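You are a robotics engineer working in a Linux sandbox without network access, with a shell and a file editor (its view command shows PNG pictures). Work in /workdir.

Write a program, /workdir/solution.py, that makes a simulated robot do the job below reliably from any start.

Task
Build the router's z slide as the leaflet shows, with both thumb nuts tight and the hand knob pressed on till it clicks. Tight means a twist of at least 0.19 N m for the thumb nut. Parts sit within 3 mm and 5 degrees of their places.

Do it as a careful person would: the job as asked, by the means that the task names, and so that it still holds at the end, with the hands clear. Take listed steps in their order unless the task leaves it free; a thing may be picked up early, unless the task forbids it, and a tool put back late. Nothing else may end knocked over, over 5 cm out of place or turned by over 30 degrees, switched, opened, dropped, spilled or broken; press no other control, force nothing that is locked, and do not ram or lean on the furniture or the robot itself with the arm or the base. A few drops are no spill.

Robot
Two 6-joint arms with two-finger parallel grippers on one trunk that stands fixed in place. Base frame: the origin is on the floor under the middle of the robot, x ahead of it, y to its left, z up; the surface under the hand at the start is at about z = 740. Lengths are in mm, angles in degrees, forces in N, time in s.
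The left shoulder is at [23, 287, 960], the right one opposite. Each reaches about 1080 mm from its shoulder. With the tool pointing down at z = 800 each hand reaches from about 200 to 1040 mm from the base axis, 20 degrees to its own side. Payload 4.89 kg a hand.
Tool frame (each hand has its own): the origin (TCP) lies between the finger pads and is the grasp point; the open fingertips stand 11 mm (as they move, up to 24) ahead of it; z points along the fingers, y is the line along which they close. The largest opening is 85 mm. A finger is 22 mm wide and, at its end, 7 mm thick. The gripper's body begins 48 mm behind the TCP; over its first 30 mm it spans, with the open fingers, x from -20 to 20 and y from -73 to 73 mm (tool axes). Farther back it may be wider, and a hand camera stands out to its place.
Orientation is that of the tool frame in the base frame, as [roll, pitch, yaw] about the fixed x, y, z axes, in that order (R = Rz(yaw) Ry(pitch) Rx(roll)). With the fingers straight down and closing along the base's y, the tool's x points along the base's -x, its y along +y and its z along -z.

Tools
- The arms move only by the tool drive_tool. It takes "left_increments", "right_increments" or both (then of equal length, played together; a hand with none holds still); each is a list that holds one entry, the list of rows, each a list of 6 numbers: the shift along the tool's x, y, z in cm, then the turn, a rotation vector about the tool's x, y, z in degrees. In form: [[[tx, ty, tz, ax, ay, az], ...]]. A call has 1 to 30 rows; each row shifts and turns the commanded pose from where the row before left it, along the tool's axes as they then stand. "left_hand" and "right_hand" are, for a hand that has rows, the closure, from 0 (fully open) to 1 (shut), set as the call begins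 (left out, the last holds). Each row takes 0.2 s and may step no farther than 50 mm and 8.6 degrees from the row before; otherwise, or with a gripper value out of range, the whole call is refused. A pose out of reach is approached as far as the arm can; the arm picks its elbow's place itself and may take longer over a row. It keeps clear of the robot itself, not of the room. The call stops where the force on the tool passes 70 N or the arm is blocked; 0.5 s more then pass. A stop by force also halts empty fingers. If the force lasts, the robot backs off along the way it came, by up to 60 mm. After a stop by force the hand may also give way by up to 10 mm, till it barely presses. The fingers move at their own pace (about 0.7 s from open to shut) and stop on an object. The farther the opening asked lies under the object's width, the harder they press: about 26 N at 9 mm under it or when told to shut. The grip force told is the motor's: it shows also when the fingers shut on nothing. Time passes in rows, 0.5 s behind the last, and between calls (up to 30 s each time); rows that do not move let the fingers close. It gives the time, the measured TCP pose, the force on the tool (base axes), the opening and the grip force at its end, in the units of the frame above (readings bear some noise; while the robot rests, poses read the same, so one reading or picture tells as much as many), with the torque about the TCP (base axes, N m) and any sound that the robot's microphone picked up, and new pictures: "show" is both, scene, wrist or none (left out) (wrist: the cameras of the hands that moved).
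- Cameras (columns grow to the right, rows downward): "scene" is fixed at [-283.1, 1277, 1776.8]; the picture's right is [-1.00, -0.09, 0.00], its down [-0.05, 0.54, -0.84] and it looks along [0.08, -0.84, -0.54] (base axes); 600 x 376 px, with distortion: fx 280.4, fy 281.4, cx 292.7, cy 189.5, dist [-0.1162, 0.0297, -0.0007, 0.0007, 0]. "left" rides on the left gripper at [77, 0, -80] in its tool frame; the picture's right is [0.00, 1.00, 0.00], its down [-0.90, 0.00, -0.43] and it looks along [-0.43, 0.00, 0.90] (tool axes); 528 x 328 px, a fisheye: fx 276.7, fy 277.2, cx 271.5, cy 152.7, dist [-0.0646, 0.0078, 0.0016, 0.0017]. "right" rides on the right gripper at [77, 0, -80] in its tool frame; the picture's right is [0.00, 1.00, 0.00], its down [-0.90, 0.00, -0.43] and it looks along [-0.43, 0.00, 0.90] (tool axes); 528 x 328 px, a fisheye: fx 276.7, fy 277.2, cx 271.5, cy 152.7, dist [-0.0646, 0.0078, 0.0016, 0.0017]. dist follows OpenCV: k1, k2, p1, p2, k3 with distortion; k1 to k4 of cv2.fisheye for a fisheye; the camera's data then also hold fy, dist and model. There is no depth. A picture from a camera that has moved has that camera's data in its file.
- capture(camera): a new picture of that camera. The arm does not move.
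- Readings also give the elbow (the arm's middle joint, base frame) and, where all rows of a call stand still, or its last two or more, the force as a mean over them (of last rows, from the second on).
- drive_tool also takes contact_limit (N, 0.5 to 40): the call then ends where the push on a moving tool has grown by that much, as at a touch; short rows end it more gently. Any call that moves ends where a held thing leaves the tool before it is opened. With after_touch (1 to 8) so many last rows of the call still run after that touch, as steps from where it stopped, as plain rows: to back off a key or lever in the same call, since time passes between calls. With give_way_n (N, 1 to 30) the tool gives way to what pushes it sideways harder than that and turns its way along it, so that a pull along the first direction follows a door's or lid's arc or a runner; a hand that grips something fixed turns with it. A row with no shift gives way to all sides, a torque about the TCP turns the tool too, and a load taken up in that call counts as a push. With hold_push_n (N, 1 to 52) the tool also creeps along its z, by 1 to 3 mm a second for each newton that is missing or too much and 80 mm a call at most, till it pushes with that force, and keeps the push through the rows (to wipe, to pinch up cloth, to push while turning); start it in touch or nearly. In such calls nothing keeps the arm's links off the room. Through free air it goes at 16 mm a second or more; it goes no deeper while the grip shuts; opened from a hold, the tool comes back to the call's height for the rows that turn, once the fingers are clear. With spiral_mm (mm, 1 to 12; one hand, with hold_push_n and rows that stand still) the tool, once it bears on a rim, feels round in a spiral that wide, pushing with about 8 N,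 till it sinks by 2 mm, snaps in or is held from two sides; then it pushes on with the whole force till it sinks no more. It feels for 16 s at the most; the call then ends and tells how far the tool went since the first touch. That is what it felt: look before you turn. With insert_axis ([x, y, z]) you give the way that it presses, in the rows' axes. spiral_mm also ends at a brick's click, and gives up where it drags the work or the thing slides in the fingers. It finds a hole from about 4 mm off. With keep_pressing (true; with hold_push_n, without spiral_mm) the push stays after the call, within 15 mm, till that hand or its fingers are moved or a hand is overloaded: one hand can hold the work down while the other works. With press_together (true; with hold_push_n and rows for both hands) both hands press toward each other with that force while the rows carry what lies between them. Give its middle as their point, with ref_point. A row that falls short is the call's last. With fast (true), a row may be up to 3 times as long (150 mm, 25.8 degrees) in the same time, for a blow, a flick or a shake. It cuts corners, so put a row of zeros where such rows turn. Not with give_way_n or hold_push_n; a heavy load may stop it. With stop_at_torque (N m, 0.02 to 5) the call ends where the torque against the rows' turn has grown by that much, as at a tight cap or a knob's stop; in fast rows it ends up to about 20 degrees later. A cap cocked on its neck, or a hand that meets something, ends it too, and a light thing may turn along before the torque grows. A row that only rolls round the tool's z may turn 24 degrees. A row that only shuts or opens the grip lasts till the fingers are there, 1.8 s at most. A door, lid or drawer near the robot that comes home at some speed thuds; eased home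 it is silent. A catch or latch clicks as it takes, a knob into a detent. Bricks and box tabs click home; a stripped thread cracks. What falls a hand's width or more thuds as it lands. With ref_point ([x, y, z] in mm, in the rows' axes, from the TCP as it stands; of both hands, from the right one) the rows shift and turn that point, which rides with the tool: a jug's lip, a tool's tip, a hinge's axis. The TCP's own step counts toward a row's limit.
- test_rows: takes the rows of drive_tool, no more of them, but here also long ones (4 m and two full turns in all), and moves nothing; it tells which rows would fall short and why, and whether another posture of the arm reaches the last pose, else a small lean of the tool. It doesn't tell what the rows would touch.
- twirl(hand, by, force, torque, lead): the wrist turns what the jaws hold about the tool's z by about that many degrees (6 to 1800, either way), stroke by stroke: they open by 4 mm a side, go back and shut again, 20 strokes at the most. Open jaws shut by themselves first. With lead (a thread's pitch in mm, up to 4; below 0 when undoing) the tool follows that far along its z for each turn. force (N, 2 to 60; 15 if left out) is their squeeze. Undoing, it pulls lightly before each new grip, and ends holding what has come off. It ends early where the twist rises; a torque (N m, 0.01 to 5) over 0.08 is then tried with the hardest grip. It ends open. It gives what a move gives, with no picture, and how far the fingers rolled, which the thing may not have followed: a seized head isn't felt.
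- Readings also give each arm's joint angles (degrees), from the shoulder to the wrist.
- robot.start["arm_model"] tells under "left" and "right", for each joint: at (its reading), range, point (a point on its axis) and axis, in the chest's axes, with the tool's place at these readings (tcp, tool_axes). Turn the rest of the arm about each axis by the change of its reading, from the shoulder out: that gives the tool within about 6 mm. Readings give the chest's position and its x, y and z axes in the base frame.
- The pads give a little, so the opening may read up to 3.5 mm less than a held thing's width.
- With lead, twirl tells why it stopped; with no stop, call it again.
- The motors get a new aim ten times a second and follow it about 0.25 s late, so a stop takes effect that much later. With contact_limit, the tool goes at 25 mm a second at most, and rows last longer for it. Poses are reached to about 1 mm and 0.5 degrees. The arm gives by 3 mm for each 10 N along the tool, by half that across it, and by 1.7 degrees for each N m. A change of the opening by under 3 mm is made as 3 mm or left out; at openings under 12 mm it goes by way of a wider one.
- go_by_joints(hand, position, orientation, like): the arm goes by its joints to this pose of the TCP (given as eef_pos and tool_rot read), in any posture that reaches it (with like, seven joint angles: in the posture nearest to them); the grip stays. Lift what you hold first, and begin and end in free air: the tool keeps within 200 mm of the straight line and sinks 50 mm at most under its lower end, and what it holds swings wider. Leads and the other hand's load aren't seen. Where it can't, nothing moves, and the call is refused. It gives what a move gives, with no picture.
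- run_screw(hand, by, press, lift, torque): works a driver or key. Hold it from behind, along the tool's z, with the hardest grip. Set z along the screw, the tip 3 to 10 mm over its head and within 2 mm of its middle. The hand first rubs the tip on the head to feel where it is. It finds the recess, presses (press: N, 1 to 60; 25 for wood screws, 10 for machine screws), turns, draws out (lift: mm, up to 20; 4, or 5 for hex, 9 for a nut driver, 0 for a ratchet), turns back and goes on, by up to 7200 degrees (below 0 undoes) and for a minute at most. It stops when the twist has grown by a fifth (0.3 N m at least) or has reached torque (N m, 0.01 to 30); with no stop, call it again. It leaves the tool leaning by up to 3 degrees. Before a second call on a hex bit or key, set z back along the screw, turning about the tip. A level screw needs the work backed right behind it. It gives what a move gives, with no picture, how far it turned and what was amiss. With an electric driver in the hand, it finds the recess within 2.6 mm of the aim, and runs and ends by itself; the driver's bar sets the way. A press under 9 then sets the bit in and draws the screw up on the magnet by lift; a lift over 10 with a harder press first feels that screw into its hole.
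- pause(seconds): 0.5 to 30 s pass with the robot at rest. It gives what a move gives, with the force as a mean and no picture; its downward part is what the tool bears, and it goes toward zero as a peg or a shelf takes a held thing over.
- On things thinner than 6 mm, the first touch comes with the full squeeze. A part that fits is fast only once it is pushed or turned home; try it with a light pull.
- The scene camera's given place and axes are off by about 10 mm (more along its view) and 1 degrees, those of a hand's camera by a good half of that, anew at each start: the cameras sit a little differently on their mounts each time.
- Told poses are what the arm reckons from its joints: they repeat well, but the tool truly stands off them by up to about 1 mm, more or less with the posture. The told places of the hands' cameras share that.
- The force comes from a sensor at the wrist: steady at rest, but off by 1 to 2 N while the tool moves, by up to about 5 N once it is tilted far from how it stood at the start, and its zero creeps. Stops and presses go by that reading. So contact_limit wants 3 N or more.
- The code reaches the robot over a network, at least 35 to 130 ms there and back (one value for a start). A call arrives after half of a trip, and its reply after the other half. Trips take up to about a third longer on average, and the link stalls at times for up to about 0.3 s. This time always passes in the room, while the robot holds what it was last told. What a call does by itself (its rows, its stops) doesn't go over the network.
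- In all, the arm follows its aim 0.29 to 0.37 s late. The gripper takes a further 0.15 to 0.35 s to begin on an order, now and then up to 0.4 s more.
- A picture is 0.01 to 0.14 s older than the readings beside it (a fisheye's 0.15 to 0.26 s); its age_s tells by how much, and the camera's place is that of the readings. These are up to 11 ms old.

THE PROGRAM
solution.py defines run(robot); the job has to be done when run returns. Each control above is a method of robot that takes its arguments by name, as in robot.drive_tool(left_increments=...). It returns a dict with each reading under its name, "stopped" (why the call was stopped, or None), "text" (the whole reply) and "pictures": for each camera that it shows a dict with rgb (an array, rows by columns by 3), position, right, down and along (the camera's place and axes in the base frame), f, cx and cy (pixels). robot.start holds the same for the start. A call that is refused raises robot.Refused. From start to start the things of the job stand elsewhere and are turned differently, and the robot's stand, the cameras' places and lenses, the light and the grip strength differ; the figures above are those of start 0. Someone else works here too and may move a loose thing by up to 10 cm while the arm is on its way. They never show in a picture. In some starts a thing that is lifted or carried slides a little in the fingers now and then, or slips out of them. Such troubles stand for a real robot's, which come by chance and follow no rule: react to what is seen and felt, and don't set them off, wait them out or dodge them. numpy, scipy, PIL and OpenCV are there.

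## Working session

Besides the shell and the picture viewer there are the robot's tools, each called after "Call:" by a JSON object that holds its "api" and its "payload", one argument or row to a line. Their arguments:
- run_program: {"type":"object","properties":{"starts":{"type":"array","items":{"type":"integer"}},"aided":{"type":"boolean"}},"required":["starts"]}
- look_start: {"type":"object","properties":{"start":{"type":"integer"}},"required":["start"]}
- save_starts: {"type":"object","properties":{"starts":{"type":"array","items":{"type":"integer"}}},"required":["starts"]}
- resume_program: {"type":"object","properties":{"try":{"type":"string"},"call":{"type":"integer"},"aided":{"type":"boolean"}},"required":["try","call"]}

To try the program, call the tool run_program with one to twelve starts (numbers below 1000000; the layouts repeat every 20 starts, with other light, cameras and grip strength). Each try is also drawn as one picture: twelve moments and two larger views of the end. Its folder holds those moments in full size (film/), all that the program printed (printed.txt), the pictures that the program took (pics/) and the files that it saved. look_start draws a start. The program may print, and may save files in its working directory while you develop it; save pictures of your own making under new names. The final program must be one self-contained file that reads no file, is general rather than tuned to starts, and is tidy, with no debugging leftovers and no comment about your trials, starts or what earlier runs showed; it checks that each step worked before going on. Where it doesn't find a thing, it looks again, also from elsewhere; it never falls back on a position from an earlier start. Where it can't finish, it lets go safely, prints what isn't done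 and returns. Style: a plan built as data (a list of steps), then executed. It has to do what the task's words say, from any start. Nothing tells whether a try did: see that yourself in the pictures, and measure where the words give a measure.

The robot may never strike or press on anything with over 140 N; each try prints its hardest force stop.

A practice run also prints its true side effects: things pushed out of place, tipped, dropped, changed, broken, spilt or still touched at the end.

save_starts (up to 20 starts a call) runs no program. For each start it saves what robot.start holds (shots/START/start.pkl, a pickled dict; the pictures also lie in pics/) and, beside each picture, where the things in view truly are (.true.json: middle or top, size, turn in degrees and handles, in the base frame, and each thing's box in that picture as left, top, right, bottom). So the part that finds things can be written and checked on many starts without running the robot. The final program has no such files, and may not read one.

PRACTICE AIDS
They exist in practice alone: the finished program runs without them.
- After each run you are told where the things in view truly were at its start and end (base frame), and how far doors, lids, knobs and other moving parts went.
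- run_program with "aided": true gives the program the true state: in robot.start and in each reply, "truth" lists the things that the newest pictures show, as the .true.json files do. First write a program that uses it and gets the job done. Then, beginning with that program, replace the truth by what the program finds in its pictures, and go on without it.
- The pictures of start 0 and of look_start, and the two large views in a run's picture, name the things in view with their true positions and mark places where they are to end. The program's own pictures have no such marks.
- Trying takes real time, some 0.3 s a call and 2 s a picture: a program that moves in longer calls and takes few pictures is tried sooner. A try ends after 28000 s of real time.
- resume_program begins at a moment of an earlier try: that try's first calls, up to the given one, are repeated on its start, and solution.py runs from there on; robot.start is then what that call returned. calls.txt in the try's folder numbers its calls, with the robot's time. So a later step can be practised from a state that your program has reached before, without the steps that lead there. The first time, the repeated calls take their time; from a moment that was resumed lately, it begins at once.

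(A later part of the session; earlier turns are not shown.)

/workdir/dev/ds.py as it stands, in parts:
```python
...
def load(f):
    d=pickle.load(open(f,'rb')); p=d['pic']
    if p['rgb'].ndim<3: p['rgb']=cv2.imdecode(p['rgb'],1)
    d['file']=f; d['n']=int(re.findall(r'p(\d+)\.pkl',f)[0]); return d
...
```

View /workdir/runs/040_start145/film.png

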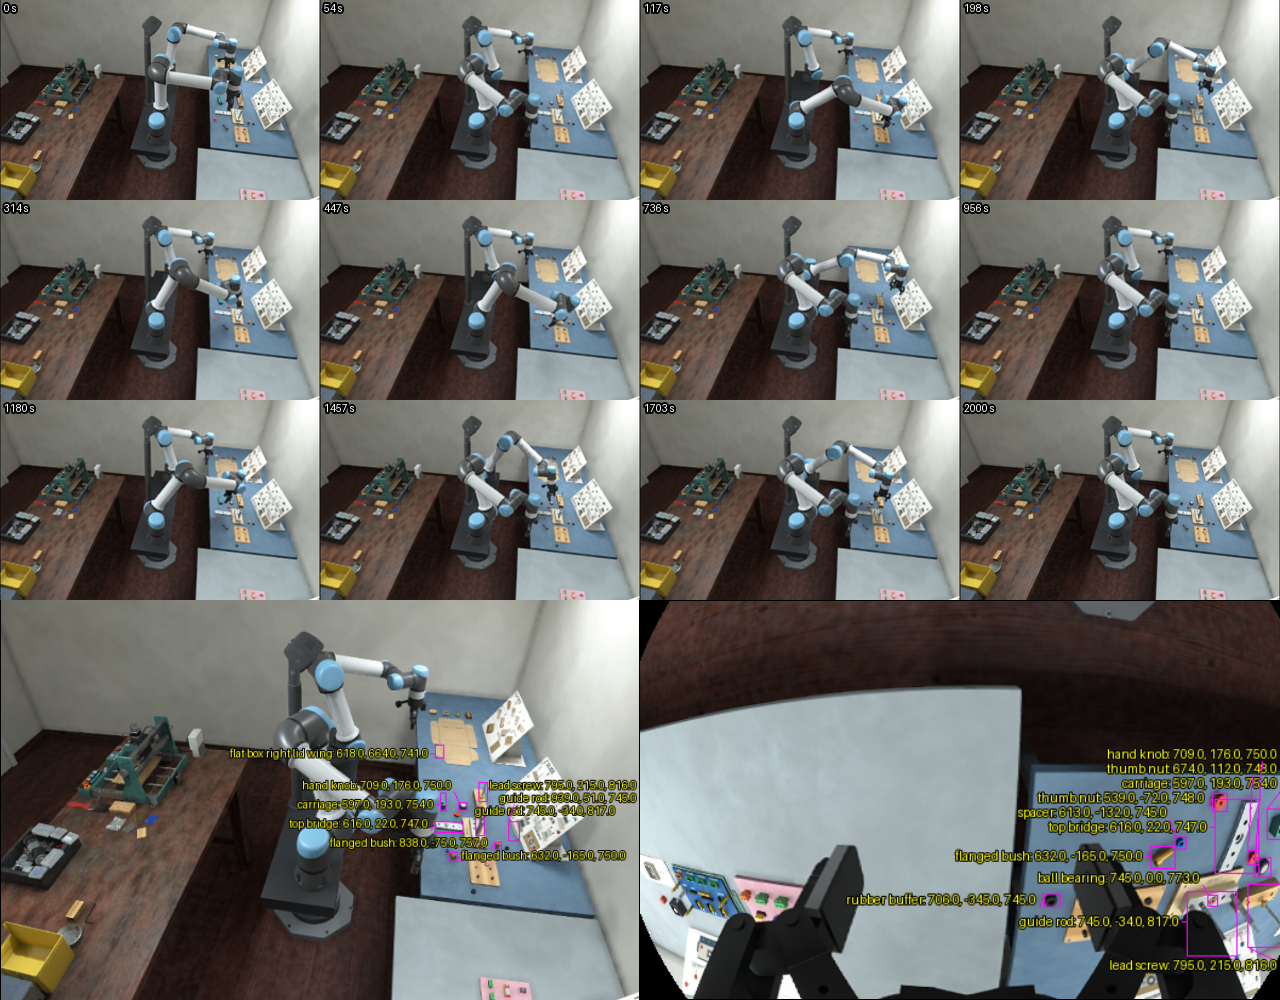

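```bash
cd /workdir; ls runs/040_start145/pics/*.png | xargs -n1 basename | tr '\n' ' '; echo; ls runs/040_start145/film; sed -n 90,135p runs/040_start145/calls.txt | cut -c1-170; wc -l src/*
```

```text
000_left.png 000_right.png 000_scene.png 004_left.png 008_right.png 012_left.png 015_left.png 017_left.png 020_left.png 024_left.png 027_left.png 031_left.png 036_right.png 039_right.png 041_right.png 044_right.png 048_right.png 051_right.png 055_right.png 059_right.png 063_right.png 066_right.png 070_right.png 083_left.png 084_right.png 099_right.png 106_left.png 108_left.png 110_left.png 114_left.png 126_right.png 128_right.png 131_right.png 133_right.png 136_right.png 138_right.png 140_right.png 144_left.png 146_left.png 148_left.png 150_left.png 153_left.png 156_left.png 159_left.png 164_right.png 168_right.png 172_right.png 177_left.png 179_left.png 181_left.png 185_left.png 195_right.png 196_left.png 210_left.png 213_left.png 215_left.png 218_left.png 221_left.png 223_left.png 225_left.png 227_left.png 230_right.png 233_right.png 235_right.png 237_right.png 239_right.png 241_right.png 243_right.png 248_left.png 250_left.png 252_left.png 254_left.png 256_left.png 258_left.png 262_left.png 265_left.png 268_left.png 271_left.png 273_left.png 275_left.png 277_left.png 281_right.png 283_right.png 285_right.png 287_right.png 290_right.png 293_right.png 297_right.png 302_left.png 305_left.png 308_left.png 312_left.png 315_left.png 318_left.png 321_left.png 323_left.png 325_left.png 327_left.png 329_left.png 332_left.png 334_left.png 336_left.png 338_left.png 340_left.png 343_right.png 345_right.png 347_right.png 349_right.png 353_right.png 356_right.png 359_right.png 364_left.png 367_left.png 370_left.png 374_left.png 377_left.png 380_left.png 383_left.png 385_left.png 387_left.png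 389_left.png 392_right.png 394_right.png 397_right.png 399_right.png 402_right.png 405_right.png 408_right.png 413_left.png 417_left.png 420_left.png 424_left.png 426_left.png 429_left.png 431_left.png 434_left.png 436_left.png 438_left.png 441_right.png 443_right.png 445_right.png 447_right.png 449_right.png 452_right.png 455_right.png 459_left.png 462_left.png 465_left.png 467_left.png 469_left.png 471_left.png 473_left.png 477_right.png 479_right.png 481_right.png 483_right.png 486_right.png 489_right.png 492_right.png 497_left.png 500_left.png 504_left.png 507_left.png 510_left.png 513_left.png 515_left.png 518_left.png 521_left.png 524_left.png 526_left.png 529_left.png 531_left.png 534_right.png 536_right.png 538_right.png 540_right.png 543_right.png 546_right.png 549_right.png 554_left.png 558_left.png 561_left.png 563_left.png 565_left.png 567_left.png 570_left.png 572_left.png 574_left.png 576_left.png 579_right.png 581_right.png 583_right.png 586_right.png 589_right.png 592_right.png 595_right.png 600_left.png 603_left.png 606_left.png 609_left.png 613_left.png 616_left.png 618_left.png 621_left.png 624_left.png 627_left.png 629_left.png 631_left.png 633_left.png 635_left.png 637_left.png 639_left.png 642_right.png 644_right.png 646_right.png 648_right.png 652_right.png 655_right.png 658_right.png 663_left.png 666_left.png 669_left.png 673_left.png 675_left.png 679_left.png 681_left.png 683_left.png 685_left.png 687_left.png 690_right.png 692_right.png 694_right.png 696_right.png 698_right.png 701_right.png 704_right.png 709_left.png 714_left.png 717_left.png 720_left.png 722_left.png 724_left.png 727_left.png 730_left.png 733_left.png 736_left.png 738_left.png 740_left.png 742_left.png 745_right.png 747_right.png 749_right.png 752_right.png 755_right.png 758_right.png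 761_right.png 766_left.png 769_left.png 772_left.png 775_left.png 778_left.png 781_left.png 784_left.png 787_left.png 790_left.png 793_left.png 795_left.png 797_left.png 799_left.png 801_left.png 803_left.png 805_left.png 808_right.png 810_right.png 812_right.png 814_right.png 817_right.png 820_right.png 823_right.png 829_left.png 832_left.png 835_left.png 837_left.png 839_left.png 841_left.png 844_left.png 847_left.png 850_left.png 852_left.png 855_left.png 858_left.png 861_left.png 863_left.png 865_left.png 867_left.png 871_right.png 873_right.png 875_right.png 877_right.png 880_right.png 883_right.png 886_right.png 891_left.png 894_left.png 897_left.png 899_left.png 901_left.png 903_left.png 906_left.png 908_left.png 911_left.png 913_left.png 915_left.png 917_left.png 919_left.png 921_left.png 923_left.png 925_left.png 928_right.png 930_right.png 932_right.png 934_right.png 937_right.png 940_right.png 943_right.png 948_left.png 951_left.png 954_left.png 
00_0s.png
01_54s.png
02_117s.png
03_198s.png
04_314s.png
05_447s.png
06_736s.png
07_956s.png
08_1180s.png
09_1457s.png
10_1703s.png
11_2000s.png
90 213.6 s drive_tool
91 213.6 s capture
92 214.8 s drive_tool
93 217.4 s drive_tool
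94 219.1 s drive_tool
95 220.8 s drive_tool
96 222.9 s drive_tool
97 224.2 s drive_tool
98 225.5 s drive_tool
99 231.6 s drive_tool
100 237.2 s drive_tool
101 237.2 s capture
102 240.1 s drive_tool
103 240.2 s capture
104 241.6 s drive_tool
105 243.8 s drive_tool
106 243.8 s capture
107 247.3 s drive_tool
108 247.3 s capture
109 249.9 s drive_tool
110 250.0 s capture
111 252.7 s drive_tool
112 252.8 s capture
113 255.6 s drive_tool
114 255.6 s capture
115 261.6 s drive_tool
116 265.3 s drive_tool
117 265.4 s capture
118 267.9 s drive_tool
119 268.0 s capture
120 270.8 s drive_tool
121 270.9 s capture
122 273.4 s drive_tool
123 273.5 s capture
124 281.4 s drive_tool
125 281.4 s capture
126 285.8 s drive_tool
127 287.9 s drive_tool
128 287.9 s capture
129 289.9 s drive_tool
130 291.8 s drive_tool
131 291.9 s capture
132 298.1 s drive_tool
133 303.8 s drive_tool
134 305.1 s drive_tool
135 305.2 s capture
  220 src/a_data.py
  298 src/b_arm.py
  498 src/c_1view.py
  401 src/c_2find.py
  556 src/d_job.py
 1973 total
```

```bash
cd /workdir; cat runs/040_start145/pics/144_left.json | head -40; cat dev/t_v.py | head -60
```

```text
{"position": [550.2, 256.5, 1049.8], "right": [-0.4209, 0.9071, 0.0026], "down": [0.9038, 0.4191, 0.0871], "along": [0.0779, 0.039, -0.9962], "f": 276.7, "cx": 271.5, "cy": 152.7, "fy": 277.2, "dist": [-0.0646, 0.0078, 0.0016, 0.0017], "model": "fisheye", "age_s": 0.185}exec(open('/workdir/dev/off.py').read())
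def crop(v,t,sc=4,h=45,others=(),hx=None):
    hx=hx or h
    u=v.project(t.pos).astype(int); im=draw(v,[t],sc,others); im=np.pad(im,((400,400),(400,400),(0,0)))
    return im[(u[1]-h)*sc+400:(u[1]+h)*sc+400,(u[0]-hx)*sc+400:(u[0]+hx)*sc+400][::-1,::-1]
```

```bash
cd /workdir; cat src/c_2find.py
```

```text
def in_rack(kind, rack, y):
    return Thing(kind, rack.at([0, y, SHAFTS[kind]]), np.eye(3))


def near(thing, others):
    return [other for other in others if np.linalg.norm((other.pos - thing.pos)[:2]) < 260]


def best_views(thing, views, others, count):
    """Those of the views that show the thing best."""
    points = thing.points[::7]

    def worth(view):
        seen = ~view.blind[view.index(points)] & ~hidden(points, view.eye, others)
        return seen.mean() / np.linalg.norm(view.eye - thing.pos) ** 2

    return sorted(views, key=worth)[-count:]


def spin_of(thing):
    """The leeway of a thing's turn about the vertical, where that shows at all."""
    return 0 if thing.is_round and not 8 < thing.tilt < 172 else 15


def plausibility(thing, others):
    """1, or less as the thing would lie deep in the table or in another. An upright one may stand in a hole."""
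    depth = TABLE - thing.points[:, 2].min()
    for other in others:
        solids = SHAPES[other.kind][:1 if other.kind == "board" else None] * (other.kind != "leaflet")
        if thing.is_standing_shaft:
            solids = solids[2:] * (other.kind == "base")
        elif thing.tilt <= 20:
            solids = solids[:1] * (other.kind in FIXTURES)
        local = (thing.points - other.pos) @ other.rot
        depth = max([depth] + [depth_in(solid, local).max() for solid in solids])
    return 1 - 0.1 * np.clip(depth - 1.5, 0, 4)


def propped(thing):
    """The thing with one side lifted, as where it has come to lie on something."""
    along = heading(thing.rot[:, 2 if thing.is_round else 0])
    sideways = [] if thing.kind in SHAFTS else product((90, 270), (20,))
    for yaw, angle in [*product((0, 180), (7, 14, 22)), *sideways] if thing.is_long else product(range(0, 360, 60), (20,)):
        turn = Rotation.from_rotvec(angle * about_z(along + yaw)[:, 1], degrees=True).as_matrix()
        leaning = Thing(thing.kind, thing.pos.copy(), turn @ thing.rot)
        leaning.pos[2] += thing.points[:, 2].min() - leaning.points[:, 2].min()
        yield leaning


def settle(guess, views, others, thorough=False):
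    """Fits a part to the views, first as it would rest on a level ground, then as it may lean."""
    others = near(guess, others)
    views = best_views(guess, views, others, 4 + thorough)
    thing, quality = fit_edges(guess, views, [4, 4, 0.1, 0, 0, spin_of(guess)], others, (6, 4, 3, 2, 1.5))
    quality *= plausibility(thing, others)
    starts = [thing] if guess.kind in ("bearing", *SHAFTS) or quality < 0.5 else []
    if thorough and starts and not guess.is_standing_shaft:
        starts += propped(thing)
    to_beat = quality + 0.06
    for start in starts:
        leeway = [3, 3, 0.1 if guess.is_standing_shaft else 3, 8, 8, spin_of(guess)]
        leaning, better = fit_edges(start, views, leeway, others, (4, 3, 2, 2, 1.5, 1.5))
        better *= plausibility(leaning, others)
        if better > to_beat:
            thing, quality, to_beat = leaning, better, better
    return Sighting(quality * colour_match(thing, views, others), thing)


def variants(rough):
    """The poses that a rough guess at a part may stand for."""
    kind, both_ways = rough.kind, [rough.rot, rough.rot * [1, -1, -1]][:1 + (rough.kind not in SYMMETRIC)]
    if kind in SHAFTS:
        return [Thing(kind, rough.at([0, 0, slide]), rot) for slide in (0, 8, -8, 16, -16) for rot in both_ways]
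    if rough.is_round:
        return [Thing(kind, rough.pos, rot) for rot in both_ways + [stance.rot for stance in stances(kind)]]
    return [Thing(kind, rough.pos, rough.rot @ resting(kind, roll=roll).rot) for roll in range(0, 180, 30)]


def fit_freely(rough, views, others):
    """Fits a part that may have caught on something, at any height and in any attitude."""
    others = near(rough, others)
    views, lean, sightings = best_views(rough, views, others, 6), 5 * rough.is_long, []
    for guess in variants(rough):
        seen, _ = fit_edges(guess, views, [5, 5, 5, lean, lean, spin_of(guess)], others, (12, 9, 7, 5, 4, 3))
        seen, quality = fit_edges(seen, views, [3, 3, 3, 10, 10, spin_of(guess)], others, (4, 3, 2, 2, 1.5, 1.5))
        sightings.append(Sighting(0.9 * quality * plausibility(seen, others) * colour_match(seen, views, others), seen))
    return best_of(sightings)


def sided(bridge, lead, views, others):
    """The bridge with its top on the side where the pocket shows. One that stands on edge is taken to be as supposed."""
    turned = Thing(bridge.kind, bridge.pos, bridge.rot * [1, -1, -1])
    if 40 < bridge.tilt < 140:
        return bridge if bridge.rot[:, 2] @ lead.rot[:, 2] > 0 else turned
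    up, down = (bridge, turned) if bridge.tilt < 90 else (turned, bridge)
    _, quality = fit_edges(Thing("pocket", up.pos, up.rot), views, [0.5, 0.5, 0, 0, 0, 0], others, (2, 1.5))
    return up if quality > 0.25 else down


def grounded(part, others):
    """The part, let down if it seems to hover level just over the base or the slide."""
    ground = np.median(Relief(others, 0).under(part.points))
    gap = part.points[:, 2].min() - ground
    is_hovering = ground > TABLE + 10 and part.tilt < 8 and 0 < gap < 7
    return Thing(part.kind, part.pos - [0, 0, gap * is_hovering], part.rot)


def best_of(sightings):
    return max(sightings, key=lambda sighting: sighting.merit, default=Sighting(0.0, None))


def in_jaws(held, own, beside, others):
    """How a part sits in the jaws, from the hand's own view and those from beside it.

    Views from much the same side tell only a large slide along their line of sight.
    """
    (tcp, tool), views = own.tool, [own, *beside]
    part = held.carried_by(tcp, tool)
    others = near(part, others)
    ray = (part.pos - own.eye) / np.linalg.norm(part.pos - own.eye)
    across = np.cross(tool[:, 1], ray)
    unmoved, _ = fit_edges(part, [own], [1, 0.3, 0, 0, 0.5, 0], others, (3, 2, 1.5), np.c_[across, np.cross(ray, across), ray])
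    sightings, pad = [], np.array([0, 0, 12.0])
    depths = [z for z in (-4, 0, 4, 9, 15, 22) if z < GRIPS[held.kind].depth]
    for x, z, turn in product((-5, 0, 5), depths, (-8, 0, 8) if held.is_long else (0,)):
        slid = held.seen_from(pad, np.eye(3)).carried_by(pad + [x, 0, z], Rotation.from_euler("y", turn, degrees=True).as_matrix())
        seen, quality = fit_edges(slid.carried_by(tcp, tool), views, [3, 0.4, 3, 0, 5, 0], others, (6, 4, 3, 2, 1.5), tool)
        likelihood = 1 - 0.01 * np.linalg.norm(seen.pos - part.pos)
        sightings.append(Sighting(likelihood * quality * colour_match(seen, views, others), seen))
    merit, seen = best_of(sightings)
    moved = np.linalg.norm(seen.at([0, 0, -seen.half_height]) - unmoved.at([0, 0, -seen.half_height]))
    is_clear = any(moved > 6 or ray @ (part.pos - view.eye) < 0.6 * np.linalg.norm(part.pos - view.eye) for view in beside)
    return (seen if merit > 0.25 and is_clear else unmoved).seen_from(tcp, tool)


def look_pose(target, distance, yaw, slant):
    """The pose of a hand whose camera looks at the target, slanted from the vertical."""
    axes = tool_axes(yaw, slant - 25.5)
    return np.r_[target - axes @ (CAMERA_AT + distance * np.array([-0.43, 0, 0.903])), yaw, slant - 25.5]


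# ---------------------------------------------------------------- looking

# Where the left hand looks (the right one mirrors it): x, y and z from the base; distance, yaw, slant.
TOUR = [(-140, 240, 0, 310, 0, 5), (90, 270, 0, 330, 0, 22), (90, 40, 0, 310, -45, 22), (-110, 0, 0, 300, 0, 10)]
CALIBRATION = [(0, 0, 50, 215, yaw, 22) for yaw in (60, 0, -60)]
ROUND_BASE = [(0, 30, 30, 230, -100, 25), (-20, 30, 30, 230, -20, 35), (30, 20, 30, 250, 0, -12)]
# How a look gives way where it must: farther off, flatter, turned.
DODGES = sorted(product((0, 25, 50, 90, 140), (0, 5, 10, 16, 23, 31, 40, -8, -16), (0, 15, -15, 30, -30, 50, -50, 75, -75, 110, -110)),
                key=lambda dodge: dodge[0] / 4 + abs(dodge[1]) + abs(dodge[2]) / 2)
SEARCH_ORDER = ("screw", "carriage", "bridge", "rod", "knob", "bush", "nut", "bearing", "spacer", "buffer")


class Eyes:
    """Takes pictures with the hands' cameras, and keeps the bench's list of things true to them."""

    def __init__(self, bench):
        self.bench = bench
        self.table = None
        self.doubtful = []
        self.wanted = Counter(step.part for step in PLAN)
        self.surveys = 0

    def look_at(self, arm, target, distance, yaw, slant, thing=None):
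        """A list with a view of the target, from as near to the wished place as the arm gets and the thing shows."""
        room, cloud = self.bench.room_for(arm), hand_cloud(85)
        poses = (look_pose(target, distance + farther, yaw + turn, slant + flatter) for farther, flatter, turn in DODGES)
        poses = (pose for pose in poses if arm.reaches(pose) and room.floor(pose, cloud, 14) + 14 < pose[2])
        if thing:
            poses = self.in_sight(thing, poses)
        for pose in islice(poses, 6):
            if self.bench.way(arm, pose, 85) is not None:
                try:
                    self.bench.travel(arm, pose, 85)
                    return [arm.look()]
                except Mishap as mishap:
                    print(f"On the way to look: {mishap}")
        return []

    def in_sight(self, thing, poses):
        """The same poses, but those last from which the thing is partly hidden."""
        top = thing.points[thing.points[:, 2] > thing.pos[2]][::3]
        others, worse = near(thing, self.bench.things(but=thing)), []
        for pose in poses:
            share = hidden(top, pose[:3] + tool_axes(*pose[3:]) @ CAMERA_AT, others).mean()
            if share < 0.2:
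                yield pose
            else:
                worse.append((round(share, 1), len(worse), pose))
        yield from (pose for *_, pose in sorted(worse))

    def look_round(self, arm, stops, shift=(0, 0, 0), turn=0):
        base = self.bench.fixtures["base"]
        return [view for x, y, z, distance, yaw, slant in stops
                for view in self.look_at(arm, base.at([x, y * arm.sign, z]) + shift, distance, yaw * arm.sign + turn, slant)]

    def arm_for(self, place):
        """The arm that is best placed to look there."""
        return min(self.bench.arms, key=lambda arm: abs(place[1] - 420 * arm.sign) - 100 * (not arm.is_home))

    # -- the first look

    def get_bearings(self, pictures):
        """Finds the fixtures, learns how the cameras sit on the hands, and finds the parts."""
        bench = self.bench
        views = [View(pictures[arm.side], arm) for arm in bench.arms]
        for x, y in ((540, 150), (680, 220), (440, 300)):
            for arm in bench.arms:
                bench.travel(arm, np.array([x, y * arm.sign, 1090, 0, 0.0]), 85)
                views.append(arm.look())
            if self.find_fixtures(views):
                break
        else:
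            raise Mishap("the base, the rack, the pegboard and the leaflet were not all found")
        bench.parts = [in_rack("screw", bench.fixtures["rack"], y) for y in RACK_HOLES]
        for arm in bench.arms:
            arm.skyline = Relief([*bench.things(), heap_on(bench.fixtures["base"])], 45)
        views = [view for arm in bench.arms for view in self.calibrate(arm)]
        bench.fixtures["base"] = Thing("base", np.mean([arm.base.pos for arm in bench.arms], 0), bench.arms[0].base.rot)
        self.find_fixtures(views, {"base": bench.fixtures["base"]})
        bench.parts = []
        self.sort_out(views)

    def find_fixtures(self, views, known=None):
        """Returns whether all of them were found."""
        fixtures = dict(known or {})
        for kind in (*FIXTURES, "leaflet"):
            if kind not in fixtures:
                within = square(fixtures["base"].pos, 290) if "base" in fixtures else square([750, 0], 450)
                plan = Map(views, list(fixtures.values()), within.mean(0), np.ptp(within, axis=0) / 2 + 150, 4)
                yaws = range(-39, 40, 3) if kind == "leaflet" else range(-88, 90, 4)
                score, fixtures[kind] = plan.best([resting(kind, yaw) for yaw in yaws], within)
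                if score < 0.28:
                    return False
                if known and kind != "leaflet":
                    fixtures[kind], _ = fit_edges(fixtures[kind], views, [5, 5, 0, 0, 0, 4], (), (6, 4, 3, 2))
        self.bench.fixtures = fixtures
        return True

    def calibrate(self, arm):
        """Fits the camera's mount and the base's place, as this arm reckons it, to views from all sides."""
        views = self.look_round(arm, TOUR)
        for turn in (0, 20, -20):
            views += self.look_round(arm, CALIBRATION, turn=turn)
            base = self.bench.fixtures["base"]
            plan = Map(views[-4:], [], base.pos[:2], (120, 170), 2)
            _, base = plan.best([resting("base", heading(base.rot[:, 0]) + yaw) for yaw in range(-10, 11, 2)], square(base.pos, 40))
            arm.base, quality = fit_edges(base, views[2:], [15, 15, 0, 0, 0, 4], (), (12, 12, 8, 8, 5, 5, 3, 2, 1.5), calibrate=True)
            if quality > 0.55:
                arm.mount = views[-1].mount
                for view in views:
                    view.set_mount(arm.mount)
                    view.find_blind_spots()
                return views
        raise Mishap(f"the {arm.side} camera does not show the base as it should be")

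    # -- loose parts

    def survey(self, extra=()):
        """Looks over the whole table again, each time from other places; and round the base, if a part is missed.

        extra names kinds of which one more is looked for, since a listed one may be something else.
        """
        self.wanted = Counter([*(step.part for step in PLAN), *extra])
        self.surveys += 1
        shift, turn = about_z(140 * self.surveys) @ [40, 0, 0], (0, 25, -25)[self.surveys % 3]
        arms = sorted(self.bench.arms, key=lambda arm: arm.is_home)
        views = [view for arm in arms for view in self.look_round(arm, TOUR, shift, turn)]
        if not views:
            raise Mishap("no hand can get to look over the table")
        self.sort_out(views)
        if any(map(self.missing, SEARCH_ORDER)):
            self.search(arms[::-1], turn / 2, views)

    def search(self, arms, turn, views):
        """Looks for missed parts from close round the base, and then in any attitude and at any height."""
        views = [view for arm in arms for view in self.look_round(arm, ROUND_BASE, turn=turn)] + views
        plan = self.sort_out(views)
        for kind in filter(self.missing, SEARCH_ORDER):
            known = self.bench.things()
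            guesses = Volume(views, known, self.table, kind).guesses(5)
            self.take_stock(plan, [[fit_freely(guess, views, known).thing] for guess in guesses], 0.3)

    def sort_out(self, views):
        """Renews the list of loose parts from the views: first where parts were or belong, then anywhere. Returns their map."""
        bench = self.bench
        former = bench.loose_parts
        homes = [in_rack(kind, bench.fixtures["rack"], y) for kind, y in product(SHAFTS, RACK_HOLES)]
        bench.parts, self.doubtful = [part for part in bench.parts if part.fitted], []
        plan = Map(views, bench.things(), bench.fixtures["base"].at([20, 0, 0])[:2], (320, 450), 2)
        if self.table is None:
            self.table = plan.table_top()
        for leads, least in ((former, 0.18), (homes, 0.3)):
            for kind in filter(self.missing, SEARCH_ORDER):
                self.take_stock(plan, [[part] for part in leads if part.kind == kind], least)
        for kind in filter(self.missing, SEARCH_ORDER):
            self.take_stock(plan, plan.candidates(stances(kind), self.table, self.missing(kind) + 3), 0.3)
        if self.missing("rod"):
            on_its_way = square((bench.fixtures["base"].pos + bench.fixtures["rack"].pos) / 2, 170)
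            self.take_stock(plan, plan.candidates([resting("rod")], on_its_way, 4, least=0.2), 0.35)
        return plan

    def missing(self, kind):
        return max(self.wanted[kind] - sum(part.kind == kind for part in self.bench.parts), 0)

    def take_stock(self, plan, places, least):
        """Lists the parts that the map's views show at the places, each of which is a list of guesses."""
        sightings = [best_of(settle(guess, plan.views, self.bench.things()) for guess in guesses) for guesses in places]
        for merit, part in sorted(sightings, key=lambda sighting: -sighting.merit):
            if merit > 0.12 and self.is_new(part):
                if merit > least and self.missing(part.kind):
                    self.bench.parts.append(part)
                    plan.explain(part)
                else:
                    self.doubtful.append(part)

    def is_new(self, part):
        return all(np.linalg.norm(part.pos - other.pos) > 12 for other in self.bench.parts)

    def each(self, kind, order):
        """Yields the loose parts of a kind, each after a close look at it."""
        leads = sorted(self.bench.loose_parts, key=order) + self.doubtful
        return filter(None, (self.check_on(lead) for lead in leads if lead.kind == kind))

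    def check_on(self, lead):
        """Replaces a supposed part by what a close look shows. Returns that, or None."""
        merit, part = self.examine(lead)
        for things in (self.doubtful, self.bench.parts):
            if lead in things:
                things.remove(lead)
        if merit < (0.3 if lead.kind in SHAFTS else 0.36) or not self.is_new(part):
            return None
        part.rot = top_up(part)
        self.bench.parts.append(part)
        return part

    def examine(self, lead):
        """Looks at a supposed part from three sides, and from more if it lies or is not clear."""
        arm, others = self.arm_for(lead.pos), self.bench.things(but=lead)
        distance, half = np.ptp(lead.points, axis=0).max() / 2 + np.array([150, 45])
        views, sighting = [], Sighting(0.0, None)
        for sides in (((50, 28), (0, 8), (-50, 28)), ((0, 45), (0, -12))):
            views += [view for yaw, slant in sides for view in self.look_at(arm, lead.pos, distance, yaw, slant, lead)]
            guesses = [lead]
            if views and not lead.is_standing_shaft:
                plan = Map(views, others, lead.pos[:2], (half, half), 1)
                guesses += sum(plan.candidates(stances(lead.kind), square(lead.pos, 30 if lead.is_long else 18), 1, least=0.15), [])
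            sighting = best_of(settle(guess, views, others, thorough=True) for guess in guesses if views)
            if sighting.merit < 0.1 or lead.is_standing_shaft or sighting.merit > 0.45 and sighting.thing.tilt < 40:
                break
        if 0.1 < sighting.merit < 0.4 and not lead.is_standing_shaft:
            sighting = best_of([sighting, fit_freely(sighting.thing, views, others)])
        if views and lead.kind == "bridge":
            return sighting._replace(thing=sided(sighting.thing, lead, views, others))
        if views and lead.kind == "bearing":
            return sighting._replace(thing=grounded(sighting.thing, others))
        return sighting

    def confirm(self, arm, part):
        """Looks at the part from just over it, and corrects its place for this arm."""
        views, others = [arm.look()], near(part, self.bench.things(but=part))
        seen, quality = fit_edges(part, views, [2, 2, 0, 0, 0, spin_of(part) / 10], others, (7, 5, 3, 2, 1.5))
        if quality * colour_match(seen, views, others) < 0.25 or np.linalg.norm(seen.pos - part.pos) > 5:
            raise Mishap(f"the {part.kind} is no longer where it was")
        part.pos, part.rot = seen.pos, seen.rot

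    # -- parts in the hand and in their places

    def check_held(self, arm):
        """Looks with both cameras how the part sits in the jaws."""
        other = self.bench.other(arm)
        lines = (arm.pose[3] + turn for turn in ((70, -70) if arm.held.is_long else (0,)))
        yaw = np.clip(min(((line + 55 * other.sign + 90) % 180 - 90 for line in lines), key=abs), -55, 55) - 55 * other.sign
        beside = self.look_at(other, arm.held.carried_by(arm.pos, arm.rot).pos, 250, yaw, 64)
        own = arm.look()
        self.bench.park(other)
        for view in beside:
            view.eye = view.eye + arm.base.pos - other.base.pos
        arm.held = in_jaws(arm.held, own, beside, arm.fingers + self.bench.things())

    def over_seat(self, step):
        """The step's part, if it is seen in its place or on the way down to it. A rod's height shows only roughly."""
        arm = self.arm_for(seated(step, self.bench.fixtures["base"]).pos)
        seat, views = seated(step, arm.base), []
        others, lowest = near(seat, self.bench.things()), -NUT_RUN * (step.then == "tighten")
        for yaw, slant, least in ((20, 45, 0.4), (-20, 45, 0.38), (0, 30, 0.35)):
            self.bench.parts.append(seat)
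            views += self.look_at(arm, seat.pos, 200, yaw, slant)
            self.bench.parts.remove(seat)
            merit, part = Sighting(0, None)
            for above in np.arange(lowest, step.mouth + seat.half_height - step.seat + 2, 3):
                guess = seated(step, arm.base, above)
                if views and colour_match(guess, views, others) > 0.4:
                    seen, quality = fit_edges(guess, views, [1, 1, 1.5, 0, 0, spin_of(guess) / 10], others, (4, 3, 2, 1.5))
                    merit, part = best_of([Sighting(merit, part), Sighting(quality * colour_match(seen, views, others), seen)])
            if merit > least and part.pos[2] > seat.pos[2] + lowest - 3:
                return seat if step.part == "rod" and part.pos[2] < seat.pos[2] + 10 else part
        return None
```

```bash
cd /workdir; cat > /tmp/p145.py <<'E'
import json,glob,numpy as np,cv2,os
from PIL import Image,ImageDraw
P=np.array([939,51,745.]);h=np.radians(-173);d=np.array([np.cos(h),np.sin(h),0])
def proj(c,p):
    q=np.array([c['right'],c['down'],c['along']])@(p-np.array(c['position']))
    r=np.hypot(q[0],q[1]);t=np.arctan2(r,q[2]);k=c['dist'];td=t*(1+k[0]*t**2+k[1]*t**4+k[2]*t**6+k[3]*t**8)
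    return np.array([c['cx']+c['f']*td*q[0]/r,c['cy']+c['fy']*td*q[1]/r]),np.linalg.norm(q)
L=[]
for f in sorted(glob.glob('runs/040_start145/pics/*.json'),key=lambda f:int(os.path.basename(f).split('_')[0])):
    if 'scene' in f: continue
    n=int(os.path.basename(f).split('_')[0])
    if n<100: continue
    c=json.load(open(f));u,r=proj(c,P)
    if 30<u[0]<500 and 20<u[1]<250: L.append((n,f,u,r,c))
print(len(L),[(n,int(r)) for n,f,u,r,c in L])
S=sorted(L,key=lambda l:l[3])[:3]+L[:3]
W=Image.new('RGB',(528*3,328*2))
for i,(n,f,u,r,c) in enumerate(S):
    im=Image.open(f[:-4]+'png').convert('RGB');D=ImageDraw.Draw(im)
    for s in(-61,61):
        v,_=proj(c,P+s*d);D.ellipse([v[0]-6,v[1]-6,v[0]+6,v[1]+6],outline='red')
    im=im.rotate(180);ImageDraw.Draw(im).text((5,5),str(n),fill='yellow')
    W.paste(im,(528*(i%3),328*(i//3)))
W.save('v/a.png')
E
python3 /tmp/p145.py
```

```text
145 [(106, 327), (110, 374), (114, 346), (126, 460), (128, 440), (131, 438), (138, 398), (146, 435), (148, 401), (153, 391), (164, 345), (168, 448), (177, 357), (185, 395), (195, 487), (196, 337), (210, 413), (213, 328), (218, 376), (225, 320), (235, 388), (243, 388), (248, 355), (254, 327), (258, 375), (262, 297), (265, 346), (273, 446), (275, 345), (283, 465), (285, 355), (290, 341), (302, 303), (315, 344), (318, 387), (321, 378), (327, 366), (336, 423), (338, 379), (353, 328), (364, 316), (374, 271), (377, 311), (380, 342), (385, 435), (387, 314), (394, 449), (397, 362), (402, 353), (413, 290), (417, 393), (424, 449), (426, 441), (429, 431), (434, 465), (436, 390), (443, 482), (445, 399), (449, 416), (452, 433), (459, 376), (462, 414), (469, 396), (471, 359), (486, 328), (497, 316), (507, 269), (510, 313), (513, 344), (515, 284), (518, 329), (521, 362), (529, 330), (534, 513), (536, 429),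 (538, 351), (543, 353), (554, 290), (558, 393), (563, 328), (567, 375), (572, 460), (574, 369), (581, 515), (589, 341), (600, 303), (613, 353), (621, 344), (624, 387), (627, 362), (635, 381), (637, 337), (646, 378), (652, 328), (663, 317), (673, 449), (675, 441), (679, 431), (685, 354), (692, 439), (694, 392), (698, 430), (704, 322), (709, 287), (714, 422), (720, 328), (724, 376), (727, 305), (730, 356), (738, 431), (740, 352), (747, 527), (755, 341), (766, 303), (778, 352), (787, 345), (790, 389), (793, 371), (801, 394), (803, 336), (812, 354), (817, 328), (829, 317), (837, 329), (841, 376), (844, 270), (847, 312), (850, 345), (852, 289), (855, 333), (858, 367), (865, 354), (873, 469), (880, 354), (891, 291), (894, 393), (899, 328), (903, 376), (906, 359), (913, 374), (921, 410), (923, 330), (930, 509), (937, 342), (948, 303)]
```

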